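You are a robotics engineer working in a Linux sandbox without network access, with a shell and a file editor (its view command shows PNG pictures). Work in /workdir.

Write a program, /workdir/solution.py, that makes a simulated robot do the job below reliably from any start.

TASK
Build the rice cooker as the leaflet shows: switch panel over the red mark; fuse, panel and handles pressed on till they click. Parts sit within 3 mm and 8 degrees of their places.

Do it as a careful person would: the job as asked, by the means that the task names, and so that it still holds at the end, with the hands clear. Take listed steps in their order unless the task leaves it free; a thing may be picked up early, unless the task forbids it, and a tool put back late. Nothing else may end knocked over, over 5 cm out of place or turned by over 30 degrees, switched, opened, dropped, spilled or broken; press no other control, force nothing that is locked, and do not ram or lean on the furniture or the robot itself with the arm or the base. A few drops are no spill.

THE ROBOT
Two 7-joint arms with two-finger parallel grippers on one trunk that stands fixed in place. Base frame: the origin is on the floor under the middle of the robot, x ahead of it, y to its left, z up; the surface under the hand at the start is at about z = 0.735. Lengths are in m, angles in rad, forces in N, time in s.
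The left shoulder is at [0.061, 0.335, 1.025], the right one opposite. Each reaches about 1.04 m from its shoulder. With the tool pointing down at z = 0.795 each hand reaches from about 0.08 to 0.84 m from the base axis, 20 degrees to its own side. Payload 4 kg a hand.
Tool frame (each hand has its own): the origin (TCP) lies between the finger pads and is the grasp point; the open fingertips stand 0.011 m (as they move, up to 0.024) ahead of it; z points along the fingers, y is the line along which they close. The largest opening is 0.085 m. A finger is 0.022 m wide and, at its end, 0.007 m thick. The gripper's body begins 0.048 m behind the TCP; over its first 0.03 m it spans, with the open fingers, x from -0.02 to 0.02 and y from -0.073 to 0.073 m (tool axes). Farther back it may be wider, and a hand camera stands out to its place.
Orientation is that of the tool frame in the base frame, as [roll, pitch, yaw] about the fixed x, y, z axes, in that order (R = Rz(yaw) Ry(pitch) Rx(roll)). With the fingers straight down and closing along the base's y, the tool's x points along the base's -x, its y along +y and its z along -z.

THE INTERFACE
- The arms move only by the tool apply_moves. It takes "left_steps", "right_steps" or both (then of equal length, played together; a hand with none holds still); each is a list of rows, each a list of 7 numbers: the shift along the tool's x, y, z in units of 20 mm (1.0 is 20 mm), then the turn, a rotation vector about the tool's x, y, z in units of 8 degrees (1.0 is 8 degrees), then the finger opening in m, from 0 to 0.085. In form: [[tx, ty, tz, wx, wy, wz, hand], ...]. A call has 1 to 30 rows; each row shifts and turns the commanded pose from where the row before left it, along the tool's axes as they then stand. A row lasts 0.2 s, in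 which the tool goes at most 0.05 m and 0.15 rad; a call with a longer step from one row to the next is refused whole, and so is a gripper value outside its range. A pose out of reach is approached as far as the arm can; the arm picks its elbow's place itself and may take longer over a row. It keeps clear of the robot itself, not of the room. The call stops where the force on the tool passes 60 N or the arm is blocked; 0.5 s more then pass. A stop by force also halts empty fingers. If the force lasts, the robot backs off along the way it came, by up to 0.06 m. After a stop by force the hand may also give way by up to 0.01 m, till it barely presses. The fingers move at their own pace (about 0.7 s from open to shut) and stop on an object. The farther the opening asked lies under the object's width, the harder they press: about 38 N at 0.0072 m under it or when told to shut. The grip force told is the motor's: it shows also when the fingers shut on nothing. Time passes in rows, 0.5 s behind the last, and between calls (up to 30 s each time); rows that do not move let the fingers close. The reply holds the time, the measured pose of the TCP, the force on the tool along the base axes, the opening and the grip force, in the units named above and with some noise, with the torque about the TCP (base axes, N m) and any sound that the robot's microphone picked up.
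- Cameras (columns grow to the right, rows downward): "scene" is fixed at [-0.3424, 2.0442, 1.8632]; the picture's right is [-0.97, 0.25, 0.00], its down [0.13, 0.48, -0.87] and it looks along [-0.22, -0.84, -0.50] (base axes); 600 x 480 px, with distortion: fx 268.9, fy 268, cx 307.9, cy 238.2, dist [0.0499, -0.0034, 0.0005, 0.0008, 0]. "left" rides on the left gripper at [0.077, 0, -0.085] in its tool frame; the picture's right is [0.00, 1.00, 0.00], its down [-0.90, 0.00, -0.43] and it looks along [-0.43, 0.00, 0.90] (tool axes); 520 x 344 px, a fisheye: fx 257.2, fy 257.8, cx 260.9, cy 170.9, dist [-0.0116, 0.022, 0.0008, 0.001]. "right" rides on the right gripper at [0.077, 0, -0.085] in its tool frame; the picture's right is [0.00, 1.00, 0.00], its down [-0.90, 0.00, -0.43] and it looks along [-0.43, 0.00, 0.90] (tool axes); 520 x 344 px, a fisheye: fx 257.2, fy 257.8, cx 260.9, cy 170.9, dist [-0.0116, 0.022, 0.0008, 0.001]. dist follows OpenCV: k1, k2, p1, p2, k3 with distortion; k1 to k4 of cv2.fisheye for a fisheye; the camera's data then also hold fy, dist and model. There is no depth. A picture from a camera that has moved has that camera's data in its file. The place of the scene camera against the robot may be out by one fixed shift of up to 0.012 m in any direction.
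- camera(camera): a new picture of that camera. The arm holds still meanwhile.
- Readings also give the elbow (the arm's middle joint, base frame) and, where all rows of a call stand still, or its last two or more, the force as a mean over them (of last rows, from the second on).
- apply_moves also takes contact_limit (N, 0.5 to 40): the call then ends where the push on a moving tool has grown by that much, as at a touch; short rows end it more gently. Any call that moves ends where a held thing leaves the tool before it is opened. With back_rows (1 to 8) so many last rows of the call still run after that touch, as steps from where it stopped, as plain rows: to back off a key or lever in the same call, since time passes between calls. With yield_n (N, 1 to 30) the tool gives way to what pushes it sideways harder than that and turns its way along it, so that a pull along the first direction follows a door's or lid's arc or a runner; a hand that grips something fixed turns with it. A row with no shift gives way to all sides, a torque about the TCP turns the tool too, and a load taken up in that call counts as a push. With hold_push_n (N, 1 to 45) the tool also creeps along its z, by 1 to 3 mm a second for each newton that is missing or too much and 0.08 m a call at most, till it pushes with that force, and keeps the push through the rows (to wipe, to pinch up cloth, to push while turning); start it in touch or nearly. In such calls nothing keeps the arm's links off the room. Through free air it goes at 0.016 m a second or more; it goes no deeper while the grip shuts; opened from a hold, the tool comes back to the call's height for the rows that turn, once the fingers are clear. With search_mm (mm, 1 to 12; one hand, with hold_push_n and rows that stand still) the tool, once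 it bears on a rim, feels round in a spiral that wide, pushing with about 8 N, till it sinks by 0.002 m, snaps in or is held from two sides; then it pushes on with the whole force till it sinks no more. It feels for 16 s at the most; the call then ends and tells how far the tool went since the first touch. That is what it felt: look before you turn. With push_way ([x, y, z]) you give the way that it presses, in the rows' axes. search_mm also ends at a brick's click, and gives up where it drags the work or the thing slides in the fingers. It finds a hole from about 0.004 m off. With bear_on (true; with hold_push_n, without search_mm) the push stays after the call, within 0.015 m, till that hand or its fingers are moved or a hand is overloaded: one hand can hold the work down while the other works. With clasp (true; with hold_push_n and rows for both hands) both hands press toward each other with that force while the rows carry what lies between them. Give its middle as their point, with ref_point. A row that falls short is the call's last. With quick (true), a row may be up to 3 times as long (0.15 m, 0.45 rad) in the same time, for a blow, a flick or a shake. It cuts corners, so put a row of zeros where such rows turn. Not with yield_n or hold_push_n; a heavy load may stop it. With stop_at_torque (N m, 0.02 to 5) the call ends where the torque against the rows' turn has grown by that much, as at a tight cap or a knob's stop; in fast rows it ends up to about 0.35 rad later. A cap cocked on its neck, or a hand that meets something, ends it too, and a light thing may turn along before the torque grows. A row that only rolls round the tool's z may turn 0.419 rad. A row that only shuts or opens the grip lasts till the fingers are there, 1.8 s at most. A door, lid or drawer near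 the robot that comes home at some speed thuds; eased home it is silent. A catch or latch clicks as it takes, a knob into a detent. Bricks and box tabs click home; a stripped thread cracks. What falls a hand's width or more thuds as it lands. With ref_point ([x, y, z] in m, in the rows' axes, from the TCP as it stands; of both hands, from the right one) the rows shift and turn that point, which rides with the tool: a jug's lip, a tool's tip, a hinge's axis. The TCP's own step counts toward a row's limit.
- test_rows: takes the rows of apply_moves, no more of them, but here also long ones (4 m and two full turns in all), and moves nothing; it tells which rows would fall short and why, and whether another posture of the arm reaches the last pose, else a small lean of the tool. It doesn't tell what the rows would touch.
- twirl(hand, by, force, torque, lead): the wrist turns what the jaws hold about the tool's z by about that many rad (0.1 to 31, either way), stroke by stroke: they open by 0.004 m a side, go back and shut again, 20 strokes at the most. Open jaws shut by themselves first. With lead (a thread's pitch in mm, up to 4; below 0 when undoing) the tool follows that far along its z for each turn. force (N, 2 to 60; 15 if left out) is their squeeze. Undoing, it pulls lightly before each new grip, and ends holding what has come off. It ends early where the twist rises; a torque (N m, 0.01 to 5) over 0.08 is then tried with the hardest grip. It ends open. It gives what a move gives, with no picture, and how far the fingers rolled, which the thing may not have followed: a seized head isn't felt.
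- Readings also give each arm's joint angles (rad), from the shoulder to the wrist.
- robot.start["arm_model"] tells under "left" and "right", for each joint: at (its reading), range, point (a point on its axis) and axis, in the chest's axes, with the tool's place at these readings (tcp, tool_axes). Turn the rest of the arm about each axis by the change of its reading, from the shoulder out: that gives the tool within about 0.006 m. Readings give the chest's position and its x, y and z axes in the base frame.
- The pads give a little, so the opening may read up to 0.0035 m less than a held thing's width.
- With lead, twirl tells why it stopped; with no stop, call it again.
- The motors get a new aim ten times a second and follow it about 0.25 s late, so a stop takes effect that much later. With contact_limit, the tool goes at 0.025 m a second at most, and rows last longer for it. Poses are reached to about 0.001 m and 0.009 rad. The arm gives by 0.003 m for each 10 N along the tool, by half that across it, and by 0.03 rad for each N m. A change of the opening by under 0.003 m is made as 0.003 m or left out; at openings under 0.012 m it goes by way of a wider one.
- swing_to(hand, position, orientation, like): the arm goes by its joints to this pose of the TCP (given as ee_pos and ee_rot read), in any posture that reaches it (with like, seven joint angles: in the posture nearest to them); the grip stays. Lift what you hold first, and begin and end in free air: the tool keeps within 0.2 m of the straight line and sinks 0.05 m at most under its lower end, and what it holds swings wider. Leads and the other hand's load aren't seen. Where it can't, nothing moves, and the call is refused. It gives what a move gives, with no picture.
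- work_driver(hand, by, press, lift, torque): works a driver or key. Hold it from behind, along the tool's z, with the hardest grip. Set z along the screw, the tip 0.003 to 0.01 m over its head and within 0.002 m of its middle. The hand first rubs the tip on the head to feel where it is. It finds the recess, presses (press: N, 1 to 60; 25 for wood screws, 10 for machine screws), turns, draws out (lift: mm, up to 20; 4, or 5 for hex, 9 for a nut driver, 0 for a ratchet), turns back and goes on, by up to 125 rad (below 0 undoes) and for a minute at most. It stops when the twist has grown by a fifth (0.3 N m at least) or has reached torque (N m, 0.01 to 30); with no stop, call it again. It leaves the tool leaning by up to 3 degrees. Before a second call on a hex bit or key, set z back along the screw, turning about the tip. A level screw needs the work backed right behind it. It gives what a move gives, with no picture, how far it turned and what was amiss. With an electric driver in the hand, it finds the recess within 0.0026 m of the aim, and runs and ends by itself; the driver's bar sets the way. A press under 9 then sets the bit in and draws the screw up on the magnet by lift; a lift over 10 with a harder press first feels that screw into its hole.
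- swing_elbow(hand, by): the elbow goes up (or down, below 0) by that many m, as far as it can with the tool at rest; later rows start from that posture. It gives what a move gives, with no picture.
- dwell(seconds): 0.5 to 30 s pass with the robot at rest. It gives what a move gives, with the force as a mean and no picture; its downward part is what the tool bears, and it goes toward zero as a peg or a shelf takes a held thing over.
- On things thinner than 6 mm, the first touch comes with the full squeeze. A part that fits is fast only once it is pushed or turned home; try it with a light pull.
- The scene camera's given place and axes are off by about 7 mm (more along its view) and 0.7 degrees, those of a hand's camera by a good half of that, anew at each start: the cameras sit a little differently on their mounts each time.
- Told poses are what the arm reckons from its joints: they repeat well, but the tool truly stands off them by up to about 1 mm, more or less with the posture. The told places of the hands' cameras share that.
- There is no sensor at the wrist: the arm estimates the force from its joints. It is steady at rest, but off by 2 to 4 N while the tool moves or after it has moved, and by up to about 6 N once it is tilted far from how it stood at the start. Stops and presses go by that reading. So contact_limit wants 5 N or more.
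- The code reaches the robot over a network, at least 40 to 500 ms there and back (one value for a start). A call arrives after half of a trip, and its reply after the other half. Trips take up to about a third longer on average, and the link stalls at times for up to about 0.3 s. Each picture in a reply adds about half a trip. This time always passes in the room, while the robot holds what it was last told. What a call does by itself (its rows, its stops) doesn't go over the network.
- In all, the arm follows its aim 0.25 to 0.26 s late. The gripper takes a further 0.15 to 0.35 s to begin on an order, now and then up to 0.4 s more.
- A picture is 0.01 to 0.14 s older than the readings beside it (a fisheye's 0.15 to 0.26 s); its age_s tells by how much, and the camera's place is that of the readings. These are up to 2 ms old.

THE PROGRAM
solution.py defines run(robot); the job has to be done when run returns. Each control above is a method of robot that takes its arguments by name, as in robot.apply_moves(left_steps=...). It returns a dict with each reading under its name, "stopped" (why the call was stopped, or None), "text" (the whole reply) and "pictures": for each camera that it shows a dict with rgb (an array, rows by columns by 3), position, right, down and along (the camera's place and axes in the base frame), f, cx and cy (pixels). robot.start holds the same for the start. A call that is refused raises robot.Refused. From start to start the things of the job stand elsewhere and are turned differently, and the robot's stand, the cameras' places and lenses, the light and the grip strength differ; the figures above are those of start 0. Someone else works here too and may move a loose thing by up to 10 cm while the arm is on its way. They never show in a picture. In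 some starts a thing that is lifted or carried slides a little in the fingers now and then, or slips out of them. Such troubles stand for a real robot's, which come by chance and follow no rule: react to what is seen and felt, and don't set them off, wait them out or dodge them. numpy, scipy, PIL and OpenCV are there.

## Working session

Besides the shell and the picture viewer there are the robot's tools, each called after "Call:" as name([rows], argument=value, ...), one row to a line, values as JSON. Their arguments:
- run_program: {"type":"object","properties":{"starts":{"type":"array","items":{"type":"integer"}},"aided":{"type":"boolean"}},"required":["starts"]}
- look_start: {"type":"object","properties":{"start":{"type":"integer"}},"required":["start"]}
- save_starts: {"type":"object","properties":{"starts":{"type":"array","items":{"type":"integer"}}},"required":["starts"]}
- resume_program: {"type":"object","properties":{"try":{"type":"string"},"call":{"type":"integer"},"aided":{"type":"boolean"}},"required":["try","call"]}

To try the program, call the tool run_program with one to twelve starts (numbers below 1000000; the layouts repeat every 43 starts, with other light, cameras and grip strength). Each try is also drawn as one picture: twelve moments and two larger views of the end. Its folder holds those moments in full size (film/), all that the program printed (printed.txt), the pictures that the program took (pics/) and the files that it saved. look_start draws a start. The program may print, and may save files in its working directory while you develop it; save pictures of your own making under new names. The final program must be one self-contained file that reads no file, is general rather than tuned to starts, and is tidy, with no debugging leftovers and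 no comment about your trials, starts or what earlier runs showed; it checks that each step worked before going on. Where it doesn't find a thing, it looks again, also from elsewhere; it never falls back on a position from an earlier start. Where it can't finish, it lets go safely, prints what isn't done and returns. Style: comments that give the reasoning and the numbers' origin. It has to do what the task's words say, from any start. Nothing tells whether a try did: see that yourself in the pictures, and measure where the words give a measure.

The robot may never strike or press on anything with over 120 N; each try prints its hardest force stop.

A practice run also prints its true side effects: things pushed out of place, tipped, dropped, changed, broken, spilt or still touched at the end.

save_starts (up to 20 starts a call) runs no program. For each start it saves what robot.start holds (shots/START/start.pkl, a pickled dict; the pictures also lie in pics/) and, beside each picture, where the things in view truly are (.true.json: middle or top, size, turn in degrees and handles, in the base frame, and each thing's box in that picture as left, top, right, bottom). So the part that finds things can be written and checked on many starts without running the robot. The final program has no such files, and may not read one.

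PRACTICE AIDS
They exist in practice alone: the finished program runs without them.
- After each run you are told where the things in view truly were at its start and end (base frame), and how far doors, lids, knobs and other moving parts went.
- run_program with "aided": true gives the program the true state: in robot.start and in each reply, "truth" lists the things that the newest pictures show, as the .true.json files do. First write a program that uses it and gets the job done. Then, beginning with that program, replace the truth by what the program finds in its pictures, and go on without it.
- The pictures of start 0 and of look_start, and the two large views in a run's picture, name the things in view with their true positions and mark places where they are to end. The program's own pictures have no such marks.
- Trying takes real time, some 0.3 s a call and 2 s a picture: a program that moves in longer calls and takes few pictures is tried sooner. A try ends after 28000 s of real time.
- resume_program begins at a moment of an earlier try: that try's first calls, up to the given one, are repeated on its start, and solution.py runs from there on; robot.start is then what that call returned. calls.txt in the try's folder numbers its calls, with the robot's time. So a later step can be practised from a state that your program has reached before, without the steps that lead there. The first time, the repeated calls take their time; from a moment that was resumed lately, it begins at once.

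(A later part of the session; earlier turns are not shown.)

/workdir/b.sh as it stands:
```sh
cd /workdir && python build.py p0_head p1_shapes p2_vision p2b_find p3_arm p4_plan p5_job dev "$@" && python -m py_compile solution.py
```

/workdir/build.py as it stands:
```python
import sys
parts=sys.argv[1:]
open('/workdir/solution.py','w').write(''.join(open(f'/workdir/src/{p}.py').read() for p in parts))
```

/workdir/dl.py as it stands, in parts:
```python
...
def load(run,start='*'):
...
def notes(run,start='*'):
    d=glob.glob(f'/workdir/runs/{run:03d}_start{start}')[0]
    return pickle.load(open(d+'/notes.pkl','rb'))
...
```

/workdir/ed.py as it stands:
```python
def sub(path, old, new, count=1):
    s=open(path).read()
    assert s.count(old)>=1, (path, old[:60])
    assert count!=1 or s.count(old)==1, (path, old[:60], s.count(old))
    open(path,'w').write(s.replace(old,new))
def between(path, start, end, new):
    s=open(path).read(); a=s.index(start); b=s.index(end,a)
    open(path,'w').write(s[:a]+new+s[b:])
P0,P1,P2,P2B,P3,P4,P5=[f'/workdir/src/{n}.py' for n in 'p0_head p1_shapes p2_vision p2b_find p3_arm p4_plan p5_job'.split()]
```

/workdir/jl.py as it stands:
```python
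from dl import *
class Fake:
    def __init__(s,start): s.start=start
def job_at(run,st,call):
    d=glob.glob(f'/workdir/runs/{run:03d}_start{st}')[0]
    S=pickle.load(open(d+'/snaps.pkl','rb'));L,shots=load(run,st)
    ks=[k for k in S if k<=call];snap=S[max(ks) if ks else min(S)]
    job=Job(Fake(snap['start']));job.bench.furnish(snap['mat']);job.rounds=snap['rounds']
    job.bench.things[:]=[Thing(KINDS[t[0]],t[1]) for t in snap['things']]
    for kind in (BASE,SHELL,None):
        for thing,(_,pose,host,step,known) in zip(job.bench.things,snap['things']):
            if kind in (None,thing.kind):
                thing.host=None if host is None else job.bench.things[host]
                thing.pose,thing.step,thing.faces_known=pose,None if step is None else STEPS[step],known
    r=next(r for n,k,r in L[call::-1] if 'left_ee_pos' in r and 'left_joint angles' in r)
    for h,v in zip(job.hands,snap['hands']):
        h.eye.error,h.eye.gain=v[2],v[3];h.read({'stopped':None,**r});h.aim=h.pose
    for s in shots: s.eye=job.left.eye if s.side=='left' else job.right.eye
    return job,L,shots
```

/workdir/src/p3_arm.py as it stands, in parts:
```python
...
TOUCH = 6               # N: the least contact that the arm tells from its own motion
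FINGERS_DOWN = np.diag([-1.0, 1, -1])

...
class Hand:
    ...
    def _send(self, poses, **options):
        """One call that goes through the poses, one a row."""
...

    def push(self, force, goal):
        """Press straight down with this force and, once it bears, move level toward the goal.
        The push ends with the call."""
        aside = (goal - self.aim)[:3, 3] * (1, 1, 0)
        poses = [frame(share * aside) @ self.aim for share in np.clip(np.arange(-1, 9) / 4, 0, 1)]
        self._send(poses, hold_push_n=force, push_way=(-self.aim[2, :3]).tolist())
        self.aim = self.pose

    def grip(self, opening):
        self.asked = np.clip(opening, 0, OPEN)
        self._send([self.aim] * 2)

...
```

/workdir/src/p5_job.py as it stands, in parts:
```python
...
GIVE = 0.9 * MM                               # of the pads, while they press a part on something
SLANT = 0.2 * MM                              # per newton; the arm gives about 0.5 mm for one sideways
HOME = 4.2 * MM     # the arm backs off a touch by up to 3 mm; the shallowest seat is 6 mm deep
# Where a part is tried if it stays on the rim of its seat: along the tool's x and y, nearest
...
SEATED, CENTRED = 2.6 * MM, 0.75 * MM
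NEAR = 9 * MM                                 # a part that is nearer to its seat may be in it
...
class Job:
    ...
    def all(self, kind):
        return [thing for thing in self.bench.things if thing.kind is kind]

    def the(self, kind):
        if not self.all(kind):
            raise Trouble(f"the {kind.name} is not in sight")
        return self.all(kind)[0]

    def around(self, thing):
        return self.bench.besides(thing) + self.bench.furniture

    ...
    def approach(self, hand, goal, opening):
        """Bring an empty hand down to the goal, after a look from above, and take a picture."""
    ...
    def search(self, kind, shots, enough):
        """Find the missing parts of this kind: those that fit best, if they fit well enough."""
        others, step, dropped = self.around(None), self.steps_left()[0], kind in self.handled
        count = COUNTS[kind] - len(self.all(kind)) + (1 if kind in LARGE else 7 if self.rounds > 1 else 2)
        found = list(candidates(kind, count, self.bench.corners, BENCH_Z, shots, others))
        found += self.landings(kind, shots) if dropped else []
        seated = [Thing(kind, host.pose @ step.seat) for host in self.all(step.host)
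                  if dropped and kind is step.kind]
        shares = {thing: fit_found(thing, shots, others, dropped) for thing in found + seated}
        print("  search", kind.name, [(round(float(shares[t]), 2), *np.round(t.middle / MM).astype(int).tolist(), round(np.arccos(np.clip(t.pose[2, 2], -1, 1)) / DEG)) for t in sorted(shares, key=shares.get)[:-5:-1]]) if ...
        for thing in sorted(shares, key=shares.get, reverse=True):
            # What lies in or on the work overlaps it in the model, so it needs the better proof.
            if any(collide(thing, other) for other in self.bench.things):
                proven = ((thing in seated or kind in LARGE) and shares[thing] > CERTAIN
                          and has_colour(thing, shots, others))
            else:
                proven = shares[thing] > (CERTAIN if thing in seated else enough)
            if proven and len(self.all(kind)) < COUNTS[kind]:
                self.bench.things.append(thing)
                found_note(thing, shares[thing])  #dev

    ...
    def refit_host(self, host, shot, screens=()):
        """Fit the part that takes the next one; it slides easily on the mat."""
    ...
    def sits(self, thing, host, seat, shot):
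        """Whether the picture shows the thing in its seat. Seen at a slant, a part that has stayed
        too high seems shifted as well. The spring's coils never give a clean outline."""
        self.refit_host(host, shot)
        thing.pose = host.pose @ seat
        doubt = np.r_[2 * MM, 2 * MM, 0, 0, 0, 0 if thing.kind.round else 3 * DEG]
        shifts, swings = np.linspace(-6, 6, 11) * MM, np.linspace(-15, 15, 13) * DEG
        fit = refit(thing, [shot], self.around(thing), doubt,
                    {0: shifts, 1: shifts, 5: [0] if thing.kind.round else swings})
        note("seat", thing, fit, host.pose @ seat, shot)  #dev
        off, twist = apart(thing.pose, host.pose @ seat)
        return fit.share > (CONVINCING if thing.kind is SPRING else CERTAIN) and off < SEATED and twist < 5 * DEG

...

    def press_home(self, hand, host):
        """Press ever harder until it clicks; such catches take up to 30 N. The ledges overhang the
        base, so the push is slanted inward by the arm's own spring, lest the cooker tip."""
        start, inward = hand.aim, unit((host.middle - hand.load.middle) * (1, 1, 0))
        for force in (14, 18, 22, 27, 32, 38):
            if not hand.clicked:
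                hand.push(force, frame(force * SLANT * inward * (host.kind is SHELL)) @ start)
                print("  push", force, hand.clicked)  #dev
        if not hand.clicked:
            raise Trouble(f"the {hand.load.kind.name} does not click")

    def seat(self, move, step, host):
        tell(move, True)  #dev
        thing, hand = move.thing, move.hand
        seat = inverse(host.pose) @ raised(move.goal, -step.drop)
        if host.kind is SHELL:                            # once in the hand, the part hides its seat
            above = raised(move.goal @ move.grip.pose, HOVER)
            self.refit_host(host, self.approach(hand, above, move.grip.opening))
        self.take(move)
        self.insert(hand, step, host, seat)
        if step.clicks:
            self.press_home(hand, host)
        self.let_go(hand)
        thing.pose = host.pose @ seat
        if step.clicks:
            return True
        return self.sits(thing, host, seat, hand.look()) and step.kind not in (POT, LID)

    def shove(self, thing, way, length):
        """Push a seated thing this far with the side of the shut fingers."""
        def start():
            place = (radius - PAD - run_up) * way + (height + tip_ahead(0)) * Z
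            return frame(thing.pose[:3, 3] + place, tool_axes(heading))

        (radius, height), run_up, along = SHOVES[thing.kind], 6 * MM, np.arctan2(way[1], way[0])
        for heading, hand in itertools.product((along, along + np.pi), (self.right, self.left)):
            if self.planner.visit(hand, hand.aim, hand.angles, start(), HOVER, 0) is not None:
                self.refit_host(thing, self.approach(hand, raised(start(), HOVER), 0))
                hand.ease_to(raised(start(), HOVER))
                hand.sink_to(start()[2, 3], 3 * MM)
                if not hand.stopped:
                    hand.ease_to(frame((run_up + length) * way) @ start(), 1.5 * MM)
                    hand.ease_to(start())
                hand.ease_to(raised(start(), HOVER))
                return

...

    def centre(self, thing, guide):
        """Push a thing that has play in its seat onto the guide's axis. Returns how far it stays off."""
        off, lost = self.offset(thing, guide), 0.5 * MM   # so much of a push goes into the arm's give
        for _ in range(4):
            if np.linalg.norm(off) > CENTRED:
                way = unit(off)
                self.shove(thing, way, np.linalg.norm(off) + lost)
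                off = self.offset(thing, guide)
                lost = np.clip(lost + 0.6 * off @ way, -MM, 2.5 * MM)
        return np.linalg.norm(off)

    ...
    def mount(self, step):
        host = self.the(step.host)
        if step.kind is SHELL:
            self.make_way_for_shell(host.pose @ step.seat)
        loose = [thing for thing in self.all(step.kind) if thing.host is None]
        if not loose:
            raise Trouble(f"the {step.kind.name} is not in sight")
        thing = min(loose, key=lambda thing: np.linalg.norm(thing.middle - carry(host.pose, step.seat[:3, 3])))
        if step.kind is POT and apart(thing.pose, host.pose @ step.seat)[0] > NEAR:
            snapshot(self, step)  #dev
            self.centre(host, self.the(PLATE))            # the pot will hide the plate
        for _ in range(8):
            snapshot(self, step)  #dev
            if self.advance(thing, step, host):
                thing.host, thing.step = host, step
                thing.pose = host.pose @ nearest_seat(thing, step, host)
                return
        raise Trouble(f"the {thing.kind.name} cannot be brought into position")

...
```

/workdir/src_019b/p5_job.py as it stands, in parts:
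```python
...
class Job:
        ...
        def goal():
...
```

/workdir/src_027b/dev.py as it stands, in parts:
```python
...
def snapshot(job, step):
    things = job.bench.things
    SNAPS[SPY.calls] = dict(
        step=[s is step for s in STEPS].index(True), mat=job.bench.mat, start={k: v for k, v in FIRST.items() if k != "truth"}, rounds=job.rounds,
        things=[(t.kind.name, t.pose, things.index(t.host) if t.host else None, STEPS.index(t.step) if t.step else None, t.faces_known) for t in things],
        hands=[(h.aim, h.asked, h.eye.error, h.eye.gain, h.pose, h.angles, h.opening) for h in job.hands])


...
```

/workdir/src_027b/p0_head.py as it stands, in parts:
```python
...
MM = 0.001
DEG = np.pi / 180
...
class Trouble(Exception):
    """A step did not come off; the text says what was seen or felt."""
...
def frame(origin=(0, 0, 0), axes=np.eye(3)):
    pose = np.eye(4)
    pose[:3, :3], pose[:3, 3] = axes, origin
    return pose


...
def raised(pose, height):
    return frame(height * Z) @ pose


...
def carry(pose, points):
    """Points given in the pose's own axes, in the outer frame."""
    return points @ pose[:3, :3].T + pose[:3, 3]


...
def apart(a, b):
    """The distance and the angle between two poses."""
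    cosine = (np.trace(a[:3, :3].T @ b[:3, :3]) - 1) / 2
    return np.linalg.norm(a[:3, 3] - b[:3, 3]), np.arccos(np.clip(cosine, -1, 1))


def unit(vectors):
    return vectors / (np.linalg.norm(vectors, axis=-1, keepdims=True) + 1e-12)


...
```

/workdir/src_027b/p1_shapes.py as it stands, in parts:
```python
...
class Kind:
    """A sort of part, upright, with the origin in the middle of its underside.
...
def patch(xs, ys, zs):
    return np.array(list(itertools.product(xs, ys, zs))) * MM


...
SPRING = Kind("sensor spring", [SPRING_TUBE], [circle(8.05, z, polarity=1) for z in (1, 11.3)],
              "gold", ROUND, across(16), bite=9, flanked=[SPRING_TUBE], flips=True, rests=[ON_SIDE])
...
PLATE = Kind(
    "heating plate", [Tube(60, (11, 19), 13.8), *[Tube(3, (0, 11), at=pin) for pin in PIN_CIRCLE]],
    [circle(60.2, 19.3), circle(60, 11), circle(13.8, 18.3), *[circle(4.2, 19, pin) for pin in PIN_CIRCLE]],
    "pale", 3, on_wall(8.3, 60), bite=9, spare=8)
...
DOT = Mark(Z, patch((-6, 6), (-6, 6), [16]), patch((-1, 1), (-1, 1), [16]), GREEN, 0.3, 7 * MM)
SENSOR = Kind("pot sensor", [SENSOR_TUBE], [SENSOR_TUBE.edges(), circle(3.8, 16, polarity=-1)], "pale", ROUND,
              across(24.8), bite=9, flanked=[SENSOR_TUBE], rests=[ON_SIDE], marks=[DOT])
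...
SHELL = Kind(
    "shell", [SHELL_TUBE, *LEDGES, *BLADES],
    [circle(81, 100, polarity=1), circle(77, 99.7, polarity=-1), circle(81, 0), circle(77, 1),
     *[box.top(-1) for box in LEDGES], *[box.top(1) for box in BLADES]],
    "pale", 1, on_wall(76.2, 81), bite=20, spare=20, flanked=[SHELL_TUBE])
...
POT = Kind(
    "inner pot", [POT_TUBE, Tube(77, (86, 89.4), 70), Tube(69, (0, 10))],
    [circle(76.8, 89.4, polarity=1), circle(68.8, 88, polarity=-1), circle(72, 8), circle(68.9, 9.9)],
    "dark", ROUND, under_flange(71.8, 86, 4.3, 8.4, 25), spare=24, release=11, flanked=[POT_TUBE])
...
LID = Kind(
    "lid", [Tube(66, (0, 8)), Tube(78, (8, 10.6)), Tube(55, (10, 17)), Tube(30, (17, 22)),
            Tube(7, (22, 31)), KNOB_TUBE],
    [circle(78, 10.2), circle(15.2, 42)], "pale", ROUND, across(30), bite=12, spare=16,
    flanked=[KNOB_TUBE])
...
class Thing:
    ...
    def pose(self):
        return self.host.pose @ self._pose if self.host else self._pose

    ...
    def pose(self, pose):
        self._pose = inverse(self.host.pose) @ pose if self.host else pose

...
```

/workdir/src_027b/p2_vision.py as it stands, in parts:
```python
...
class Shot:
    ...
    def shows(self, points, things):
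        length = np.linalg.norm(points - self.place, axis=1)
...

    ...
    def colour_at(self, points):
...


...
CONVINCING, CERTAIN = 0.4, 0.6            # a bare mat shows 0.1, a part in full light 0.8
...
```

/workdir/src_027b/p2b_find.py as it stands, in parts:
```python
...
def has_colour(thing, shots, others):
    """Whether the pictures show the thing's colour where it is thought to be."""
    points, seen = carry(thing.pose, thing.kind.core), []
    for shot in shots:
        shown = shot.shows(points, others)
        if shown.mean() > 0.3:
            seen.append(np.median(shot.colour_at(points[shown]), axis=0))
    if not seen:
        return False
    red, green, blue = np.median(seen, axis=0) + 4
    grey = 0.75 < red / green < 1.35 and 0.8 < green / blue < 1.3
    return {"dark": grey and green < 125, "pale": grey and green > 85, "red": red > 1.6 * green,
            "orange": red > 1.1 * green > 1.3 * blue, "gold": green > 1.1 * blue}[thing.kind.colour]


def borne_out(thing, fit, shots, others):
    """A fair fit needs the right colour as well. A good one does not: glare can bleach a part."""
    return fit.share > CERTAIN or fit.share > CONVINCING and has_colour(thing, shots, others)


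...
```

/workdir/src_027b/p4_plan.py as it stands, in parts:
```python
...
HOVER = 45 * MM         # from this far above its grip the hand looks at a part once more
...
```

Call:
resume_program(try="027_start173", call=334, aided=true)

```text
start 173: the program ran to its end; ended at 705 s after 38 calls; force stops 0; side effects: rc shell is still touched; picture: runs/030_start173/film.png
truly, at the start (base frame, m): rice cooker base middle [0.595, -0.163, 0.748], turned 1.0 degrees; ceramic post middle [0.392, -0.032, 0.746], turned 78.0 degrees; ceramic post middle [0.69, -0.047, 0.746], turned 53.0 degrees; ceramic post middle [0.366, -0.095, 0.746], turned 35.0 degrees; switch arm middle [0.547, 0.071, 0.739], turned -54.0 degrees; sensor spring middle [0.592, -0.04, 0.741], turned 89.0 degrees; heating plate middle [0.406, 0.203, 0.745], turned -178.0 degrees; pot sensor middle [0.446, -0.092, 0.743], turned 178.0 degrees; rice cooker shell middle [0.701, 0.13, 0.785], turned -90.0 degrees; inner pot middle [0.707, -0.377, 0.78], turned -94.0 degrees; rice cooker lid middle [0.525, -0.355, 0.756], turned -94.0 degrees; thermal fuse middle [0.743, -0.124, 0.741], turned -143.0 degrees; switch panel middle [0.738, -0.236, 0.743], turned -87.0 degrees; side handle middle [0.464, -0.222, 0.744], turned 87.0 degrees; side handle middle [0.506, 0.007, 0.744], turned 104.0 degrees; steel thumb nut middle [0.48, 0.313, 0.741], turned -90.0 degrees
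truly, at the end (base frame, m): rice cooker base middle [0.595, -0.164, 0.748], turned 1.0 degrees; heating plate middle [0.595, -0.163, 0.764], turned -118.0 degrees; pot sensor middle [0.595, -0.163, 0.771], turned -177.0 degrees; rice cooker shell middle [0.593, -0.172, 0.802], turned 2.0 degrees; inner pot middle [0.707, -0.377, 0.78], turned -94.0 degrees; rice cooker lid middle [0.525, -0.355, 0.756], turned -94.0 degrees; switch panel middle [0.738, -0.236, 0.743], turned -87.0 degrees; side handle middle [0.687, -0.16, 0.832], turned 1.0 degrees; side handle middle [0.506, 0.007, 0.744], turned 104.0 degrees; motor end bell middle [0.525, 0.393, 0.754], turned 0.0 degrees; motor stator middle [0.525, 0.478, 0.753], turned 0.0 degrees; steel thumb nut middle [0.48, 0.313, 0.741], turned -90.0 degrees; rice cooker leaflet middle [0.896, -0.105, 0.868], turned -90.0 degrees; steel thumb nut middle [0.535, 0.313, 0.741], turned -90.0 degrees; front fan guard middle [0.7, 0.371, 0.754], turned 0.0 degrees; motor rotor middle [0.755, 0.508, 0.8], turned -90.0 degrees
end 372 705 left 5
```

```bash
cd /workdir && grep -e EXP -e push runs/030_start173/dev.txt
```

```text
  push 14 False
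  push 18 True
EXP pressed [-0.5 -0.3 -1.3] [4.6, -0.2, 18.1] 0.046 None
EXP dwell [-0.5 -0.3 -1.3] [4.7, -0.3, 18.0] 0.046 None
EXP dwell [-0.6 -0.2 -1.3] [4.5, -0.2, 18.0] 0.046 None
EXP still [-0.6 -0.2 -1.3] [4.4, -0.4, 18.0] 0.046 None
EXP up 0.2 [-0.6 -0.2 -1.3] [3.8, -0.3, 18.2] 0.046 None
EXP up 2 [-0.6 -0.2 -1.2] [4.7, 0.1, 15.5] 0.046 None
EXP up 2 [-0.8 -0.2 -1.2] [5.6, 0.0, 13.0] 0.046 None
EXP open [-1.  -0.4 -1.3] [-0.2, -0.4, 3.2] 0.0519 None
EXP up 1 [-2.6 -1.  -5.4] [3.9, -1.0, 5.0] 0.0523 None
EXP up 10 [-5.  -0.8  0.7] [3.9, -1.1, -3.1] 0.0519 None
```

```bash
cd /workdir && cat > e14.py <<'EOF'
from ed import *
between(P3,'    def push(self, force, goal):','    def grip(self, opening):','''    def push(self, force, goal):
        """Press straight down with this force and, once it bears, shift the aim level to the goal.
        The push lasts after the call: the aim then lies under the tool by the arm's give."""
        aside = (goal - self.aim)[:3, 3] * (1, 1, 0)
        poses = [frame(share * aside) @ self.aim for share in np.clip(np.arange(-1, 9) / 4, 0, 1)]
        self._send(poses, hold_push_n=force, push_way=(-self.aim[2, :3]).tolist())
        if not self.stopped:
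            self.aim = raised(self.aim, self.pose[2, 3] - force * SPRINGINESS - self.aim[2, 3])

''')
sub(P3,'''FINGERS_DOWN =''','''SPRINGINESS = 0.7 * MM  # for each newton: read off as a push is taken back step by step
FINGERS_DOWN =''')
between(P5,'    def press_home(self, hand, host):','    def seat(self, move','''    def press_home(self, hand, host):
        """Press ever harder until it clicks; such catches take up to 30 N. The ledges overhang the
        base, so there the push leans inward by 0.3 of its force, or the cooker would tip."""
        start, inward = hand.aim, unit((host.middle - hand.load.middle) * (1, 1, 0)) * (host.kind is SHELL)
        for force in (14, 18, 22, 27, 32, 38):
            if not hand.clicked:
                hand.push(force, frame(0.3 * force * SIDEWAYS * inward) @ start)
                print("  push", force, hand.clicked)  #dev
        hand.push(TOUCH, start)
        if not hand.clicked:
            raise Trouble(f"the {hand.load.kind.name} does not click")

''')
sub(P5,'''SLANT = 0.2 * MM                              # per newton; the arm gives about 0.5 mm for one sideways
''','''SIDEWAYS = 1 * MM                             # what arm, pads and shell give together for a newton
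''')
# the shell is checked after every pressing
sub(P5,'''        if step.kind is POT and apart(thing.pose, host.pose @ step.seat)[0] > NEAR:
            snapshot(self, step)  #dev
            self.centre(host, self.the(PLATE))            # the pot will hide the plate
''','''        if step.host is SHELL and step.kind is not LID and apart(thing.pose, host.pose @ step.seat)[0] > NEAR:
            # Pressing may have tipped the shell onto the base's lip; a push toward the middle
            # drops it back. The last and finest look is taken before the pot hides the plate.
            snapshot(self, step)  #dev
            self.centre(host, self.the(PLATE), CENTRED if step.kind is POT else SEATED)
''')
sub(P5,'''    def centre(self, thing, guide):''','''    def centre(self, thing, guide, allowed=CENTRED):''')
sub(P5,'''            if np.linalg.norm(off) > CENTRED:''','''            if np.linalg.norm(off) > allowed:''')
sub(P5,'''                self.refit_host(thing, self.approach(hand, raised(start(), HOVER), 0))
''','''                shot = self.approach(hand, raised(start(), HOVER), 0)
                with suppress(Trouble):                   # a tipped shell fits badly from so near
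                    self.refit_host(thing, shot)
''')
# the sensor's look-alike
sub(P2B,'''def borne_out(''','''def only_look_alike(thing, shots, others):
    """The plate's empty bore has the outline of a sensor in its seat, but not its red dot."""
    points = carry(thing.pose, DOT_AREA)
    return thing.kind is SENSOR and not any(
        np.mean([red > 1.5 * green for red, green, _ in shot.colour_at(points) + 4]) > 0.1
        for shot in shots if shot.shows(points, others).all())


def borne_out(''')
sub(P1,'''SENSOR = Kind("pot sensor"''','''DOT_AREA = patch(range(-4, 5, 2), range(-4, 5, 2), [16])
SENSOR = Kind("pot sensor"''')
sub(P5,'''        return fit.share > (CONVINCING if thing.kind is SPRING else CERTAIN) and off < SEATED and twist < 5 * DEG''',
'''        return (fit.share > (CONVINCING if thing.kind is SPRING else CERTAIN) and off < SEATED
                and twist < 5 * DEG and not only_look_alike(thing, [shot], self.around(thing)))''')
sub(P5,'''                          and has_colour(thing, shots, others))''','''                          and has_colour(thing, shots, others) and not only_look_alike(thing, shots, others))''')
sub(P2B,'''"red": red > 1.6 * green,''','''"red": red > 1.2 * green < 1.3 * blue,''')
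EOF
python e14.py; sh b.sh; cat dl.py see.py | head -60
```

```text
from lib import *
import pickle,glob,time
from mont import mont
np.set_printoptions(precision=4,suppress=True,linewidth=200)
def load(run,start='*'):
    d=glob.glob(f'/workdir/runs/{run:03d}_start{start}')[0]
    L=pickle.load(open(d+'/log.pkl','rb'))
    eyes={'left':Eye(),'right':Eye()};shots=[];last=None
    for i,(n,k,r) in enumerate(L):
        if 'left_opening' in r: last=r
        for h in('left','right'):
            if h in r.get('pictures',{}):
                s=Shot(r['pictures'][h],eyes[h],last[h+'_opening']);s.side=h;s.truth=r.get('truth');s.call=i;shots.append(s)
    return L,shots
NAMES={'rice cooker base':BASE,'ceramic post':POST,'switch arm':LEVER,'sensor spring':SPRING,'heating plate':PLATE,'pot sensor':SENSOR,'rice cooker shell':SHELL,'inner pot':POT,'rice cooker lid':LID,'thermal fuse':FUSE,'switch panel':PANEL,'side handle':HANDLE}
def truths(shots):
    out=[]
    for s in shots:
        for t in s.truth or []:
            if t['name'] in NAMES and not any(o['name']==t['name'] and np.linalg.norm(np.subtract(o['centre'],t['centre']))<.01 for o in out): out.append(t)
    return out
def draw(shot,things,scale=2,others=None,col=(0,255,0)):
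    im=cv2.resize(shot.rgb[...,::-1],None,fx=scale,fy=scale,interpolation=cv2.INTER_CUBIC)
    for t in things:
        e=shot.edges_of(t,[o for o in (others or things) if o is not t])
        if len(e):
            for p in shot.project(carry(t.pose,e[:,:3])):
                cv2.circle(im,tuple(np.round(((p+.5)*scale-.5)*16).astype(int)),10,col,-1,cv2.LINE_AA,4)
    return im

SURVEYS=[(9,2)]+[(10,s) for s in (0,3,4,5,14,15,17,18)]
def from_truth(t):
    k=NAMES[t['name']];yaw=t['yaw']*DEG;c=np.array(t['centre'])
    if k is HANDLE: yaw+=np.pi/2
    rest=turn(np.pi/2*X) if t['tilt']>45 else np.eye(3)
    ax=turn(yaw*Z)@rest
    return Thing(k,frame(c-ax@((k.low+k.high)/2),ax))
def on_bench(t):
    t.pose[2,3]+=BENCH_Z-carry(t.pose,t.kind.skin)[:,2].min();return t
def err(th,T):
    t=min((t for t in T if t.kind is th.kind),key=lambda t:np.linalg.norm(t.middle-th.middle))
    a=min(apart(t.pose@s,th.pose)[1] for s in th.kind.alike)/DEG
    return (th.middle-t.middle)/MM,a
def old(run,eyes):
    log,_=pickle.load(open(f'/workdir/runs/{run:03d}_start0/log.pkl','rb'));out=[]
    for name,cam,pic,rd,tr in log:
        s=Shot(pic,eyes[cam],rd[cam+'_opening']);s.name=name;s.side=cam;s.truth=tr;out.append(s)
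    return out
def crop(shot,things,centre,half=70,scale=4,others=None,gamma=1,dots=True):
    c=shot.project(np.array(centre)); x0,y0=int(c[0])-half,int(c[1])-half
    M=np.array([[scale,0,-scale*x0+(scale-1)/2],[0,scale,-scale*y0+(scale-1)/2]],float)
    im=cv2.warpAffine((255*(shot.rgb[...,::-1]/255)**gamma).astype(np.uint8),M,(2*half*scale,)*2,flags=cv2.INTER_CUBIC)
    for t in things if dots else []:
        e=shot.edges_of(t,[o for o in (others or things) if o is not t])
        if len(e):
            for p in shot.project(carry(t.pose,e[:,:3])):
                cv2.circle(im,tuple(np.round((M@[*p,1])*16).astype(int)),14,(0,255,0),-1,cv2.LINE_AA,4)
    return im
KINDS={k.name:k for k in COUNTS}
def notes(run,start='*'):
```

```bash
cd /workdir && cat lib.py | head -20; cat > t68.py <<'EOF'
from jl import *
from see import scene
rows={}
dots=[]
for d in sorted(glob.glob('runs/02[1-7]_start*')):
    run,st=int(d[5:8]),int(d.split('start')[1])
    try: job,L,shots=job_at(run,st,0)
    except Exception as e: continue
    if 'arm_model' not in L[0][2]: continue
    S=shots[:10]
    for t in job.bench.things:
        pts=carry(t.pose,t.kind.core);o=job.around(t)
        c=[np.median(s.colour_at(pts[m]),axis=0) for s in S for m in [s.shows(pts,o)] if m.mean()>.3]
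        if c: rows.setdefault(t.kind.name,[]).append((np.median(c,axis=0)+4,np.array(c)+4,has_colour(t,S,o)))
    for n in notes(run,st):
        if n[1]=='seat' and n[2]=='pot sensor':
            s=[x for x in shots if x.call==n[0]][0]
            c=s.colour_at(carry(n[3],DOT_AREA))+4
            dots.append((run,st,round(n[8][0],2),round(np.mean(c[:,0]>1.5*c[:,1]),2),round((c[:,0]/c[:,1]).max(),2)))
for k,v in rows.items():
    M=np.array([x[0] for x in v]);A=np.vstack([x[1] for x in v])
    f=lambda a:np.percentile(a,[0,5,50,95,100]).round(2)
    print(k,len(v),'fail',sum(not x[2] for x in v));print('   med G',f(M[:,1]),'R/G',f(M[:,0]/M[:,1]),'G/B',f(M[:,1]/M[:,2]))
    print('   one G',f(A[:,1]),'R/G',f(A[:,0]/A[:,1]),'G/B',f(A[:,1]/A[:,2]))
print(sorted(dots,key=lambda d:d[3])[:12],len(dots))
EOF
python t68.py
```

```text
import os
for _p in ['p0_head','p1_shapes','p2_vision','p2b_find','p3_arm','p4_plan','p5_job']:
    _f=f'/workdir/src/{_p}.py'
    if os.path.exists(_f): exec(compile(open(_f).read(),_f,'exec'))
shell 53 fail 0
   med G [118.21 120.4  135.47 144.01 146.95] R/G [0.95 0.96 0.98 1.   1.01] G/B [1.03 1.06 1.09 1.11 1.12]
   one G [ 87.47 111.28 134.64 192.05 219.81] R/G [0.93 0.94 0.97 1.01 1.11] G/B [0.97 0.99 1.08 1.12 1.14]
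base 53 fail 0
   med G [57.49 59.83 65.   68.88 70.9 ] R/G [0.92 0.92 0.94 0.96 0.97] G/B [0.92 0.94 0.95 0.97 0.99]
   one G [ 43.73  54.24  65.    92.07 102.39] R/G [0.89 0.92 0.95 0.97 0.99] G/B [0.9  0.92 0.95 0.98 1.01]
inner pot 53 fail 0
   med G [52.52 54.15 57.37 63.35 67.01] R/G [0.85 0.86 0.89 0.93 0.94] G/B [0.88 0.9  0.93 0.97 0.99]
   one G [42.73 48.26 57.69 68.11 73.85] R/G [0.81 0.85 0.89 0.94 1.  ] G/B [0.88 0.89 0.92 1.   1.03]
lid 53 fail 0
   med G [149.21 152.02 172.15 186.66 190.78] R/G [0.92 0.94 0.96 0.98 0.98] G/B [0.96 0.99 1.04 1.08 1.08]
   one G [131.94 146.11 171.37 218.82 259.98] R/G [0.86 0.92 0.96 0.98 0.99] G/B [0.86 0.96 1.03 1.08 1.1 ]
heating plate 53 fail 0
   med G [153.76 181.59 234.56 253.72 262.61] R/G [0.85 0.9  0.93 0.94 0.95] G/B [0.88 0.9  0.94 0.96 0.99]
   one G [136.56 171.11 231.08 264.91 282.69] R/G [0.82 0.89 0.93 0.95 1.01] G/B [0.85 0.89 0.94 0.97 1.01]
switch panel 53 fail 11
   med G [ 49.98  58.15  72.18  97.01 120.8 ] R/G [1.57 2.08 2.5  2.71 2.77] G/B [0.96 0.97 1.06 1.11 1.13]
   one G [ 39.66  57.29  72.91 139.92 172.67] R/G [1.17 1.45 2.5  2.77 3.  ] G/B [0.92 0.95 1.05 1.11 1.15]
thermal fuse 53 fail 1
   med G [117.08 123.02 139.26 160.59 165.1 ] R/G [1.09 1.23 1.46 1.58 1.6 ] G/B [1.25 1.34 1.78 1.89 1.95]
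   one G [ 72.28 103.94 139.43 176.4  203.72] R/G [0.96 1.13 1.44 1.6  1.71] G/B [1.02 1.21 1.72 2.03 2.27]
switch arm 53 fail 0
   med G [126.49 136.97 162.99 206.63 234.39] R/G [0.88 0.91 0.94 0.98 0.99] G/B [0.87 0.91 0.98 1.05 1.07]
   one G [ 76.82 120.63 163.46 239.91 268.51] R/G [0.82 0.9  0.94 0.99 1.05] G/B [0.86 0.9  0.98 1.06 1.12]
side handle 106 fail 0
   med G [ 59.45  65.6   77.66 111.72 118.3 ] R/G [0.92 0.93 0.95 0.97 0.98] G/B [0.92 0.93 0.96 0.99 1.03]
   one G [ 30.48  58.16  79.7  121.41 141.81] R/G [0.88 0.92 0.95 0.97 1.1 ] G/B [0.9  0.93 0.96 1.   1.17]
pot sensor 53 fail 0
   med G [157.15 162.39 176.28 205.69 226.6 ] R/G [0.92 0.96 1.01 1.1  1.13] G/B [0.92 0.94 0.98 1.02 1.04]
   one G [101.13 132.06 178.43 231.32 260.84] R/G [0.86 0.92 1.   1.15 1.35] G/B [0.86 0.91 0.98 1.04 1.09]
sensor spring 53 fail 0
   med G [ 92.62  97.05 112.52 124.84 129.08] R/G [1.02 1.04 1.09 1.2  1.23] G/B [1.28 1.39 1.54 1.89 2.02]
   one G [ 65.    86.71 111.5  135.65 165.37] R/G [0.86 1.02 1.1  1.19 1.46] G/B [1.12 1.31 1.53 1.97 2.29]
ceramic post 159 fail 0
   med G [105.67 126.29 151.15 192.91 207.87] R/G [0.88 0.91 0.94 1.03 1.07] G/B [0.9  0.95 1.   1.14 1.19]
   one G [ 77.2  104.1  152.22 218.2  269.94] R/G [0.82 0.9  0.94 1.05 1.1 ] G/B [0.86 0.94 1.   1.17 1.26]
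[(21, 45, np.float64(0.71), np.float64(0.0), np.float64(0.94)), (21, 61, np.float64(0.72), np.float64(0.0), np.float64(0.91)), (26, 140, np.float64(0.73), np.float64(0.04), np.float64(1.51)), (27, 141, np.float64(0.63), np.float64(0.04), np.float64(1.57)), (24, 89, np.float64(0.68), np.float64(0.16), np.float64(1.62)), (24, 95, np.float64(0.85), np.float64(0.16), np.float64(1.64)), (25, 89, np.float64(0.71), np.float64(0.16), np.float64(1.59)), (26, 89, np.float64(0.71), np.float64(0.2), np.float64(1.65)), (27, 138, np.float64(0.9), np.float64(0.24), np.float64(1.7)), (21, 53, np.float64(0.74), np.float64(0.28), np.float64(1.81)), (23, 45, np.float64(0.88), np.float64(0.28), np.float64(1.73)), (26, 130, np.float64(0.85), np.float64(0.28), np.float64(1.6))] 46
```

```bash
cd /workdir && cat > e15.py <<'EOF'
from ed import *
between(P2B,'def has_colour(','def borne_out(','''def is_colour(name, rgb):
    """The bounds are wide around what the parts show; glare washes the red out to pink."""
    red, green, blue = rgb + 4
    grey = 0.75 < red / green < 1.35 and 0.8 < green / blue < 1.3
    return {"dark": grey and green < 125, "pale": grey and green > 85, "gold": green > 1.1 * blue,
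            "red": red > 1.25 * green < 1.5 * blue, "orange": red > 1.1 * green > 1.3 * blue}[name]


def has_colour(thing, shots, others):
    """Whether a third of the pictures show the thing's colour; the rest may look into glare."""
    points, votes = carry(thing.pose, thing.kind.core), []
    for shot in shots:
        shown = shot.shows(points, others)
        if shown.mean() > 0.3:
            votes.append(is_colour(thing.kind.colour, np.median(shot.colour_at(points[shown]), axis=0)))
    return 3 * sum(votes) >= max(len(votes), 1)


def only_look_alike(thing, shots, others):
    """The plate's empty bore has the outline of a sensor in its seat, but not its red dot."""
    points = carry(thing.pose, DOT_AREA)
    return thing.kind is SENSOR and not any(
        np.mean([is_colour("red", rgb) for rgb in shot.colour_at(points)]) > 0.1
        for shot in shots if shot.shows(points, others).all())


''')
EOF
python e15.py; sed -i 's/round(np.mean(c\[:,0\]>1.5\*c\[:,1\]),2)/round(np.mean([is_colour("red",x-4) for x in c]),2)/' t68.py; python t68.py | grep -v "^   " | sed 's/np.float64//g'; grep -h "seat sensor" runs/021_start45/dev.txt runs/021_start61/dev.txt
```

```text
shell 53 fail 0
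base 53 fail 0
inner pot 53 fail 0
lid 53 fail 0
heating plate 53 fail 0
switch panel 53 fail 0
thermal fuse 53 fail 0
switch arm 53 fail 0
side handle 106 fail 0
pot sensor 53 fail 0
sensor spring 53 fail 0
ceramic post 159 fail 0
[(21, 45, (0.71), (0.0), (0.94)), (21, 61, (0.72), (0.0), (0.91)), (27, 141, (0.63), (0.04), (1.57)), (24, 95, (0.85), (0.32), (1.64)), (25, 89, (0.71), (0.32), (1.59)), (21, 53, (0.74), (0.36), (1.81)), (23, 45, (0.88), (0.36), (1.73)), (24, 89, (0.68), (0.36), (1.62)), (26, 130, (0.85), (0.36), (1.6)), (26, 134, (0.78), (0.36), (1.91)), (26, 140, (0.73), (0.36), (1.51)), (26, 89, (0.71), (0.36), (1.65))] 46
  [380] seat sensor 0.71/68 d[ 0.6 -1.1  0. ] r[0. 0. 0.] | t-e [0.9 0.5 0. ] tilt 180
  [392] seat sensor 0.72/65 d[-1.3 -1.7  0. ] r[0. 0. 0.] | t-e [0.1 1.2 0. ] tilt 180
```

```bash
cd /workdir && cat > e16.py <<'EOF'
from ed import *
sub(P2B,'''shot.colour_at(points)]) > 0.1
''','''shot.colour_at(points)]) > 0.15
''')
sub(P2B,'''"""The plate's empty bore has the outline of a sensor in its seat, but not its red dot."""''',
'''"""The plate's empty bore has the outline of a sensor in its seat, and so has a sensor that
    is upside down; but neither has the red dot, which fills 0.35 of the area looked at."""''')
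sub(P5,'''        return (fit.share > (CONVINCING if thing.kind is SPRING else CERTAIN) and off < SEATED
                and twist < 5 * DEG and not only_look_alike(thing, [shot], self.around(thing)))''',
'''        if only_look_alike(thing, [shot], self.around(thing)):
            thing.faces_known = False
            return False
        return fit.share > (CONVINCING if thing.kind is SPRING else CERTAIN) and off < SEATED and twist < 5 * DEG''')
EOF
python e16.py; sh b.sh
```

```text
(no output)
```

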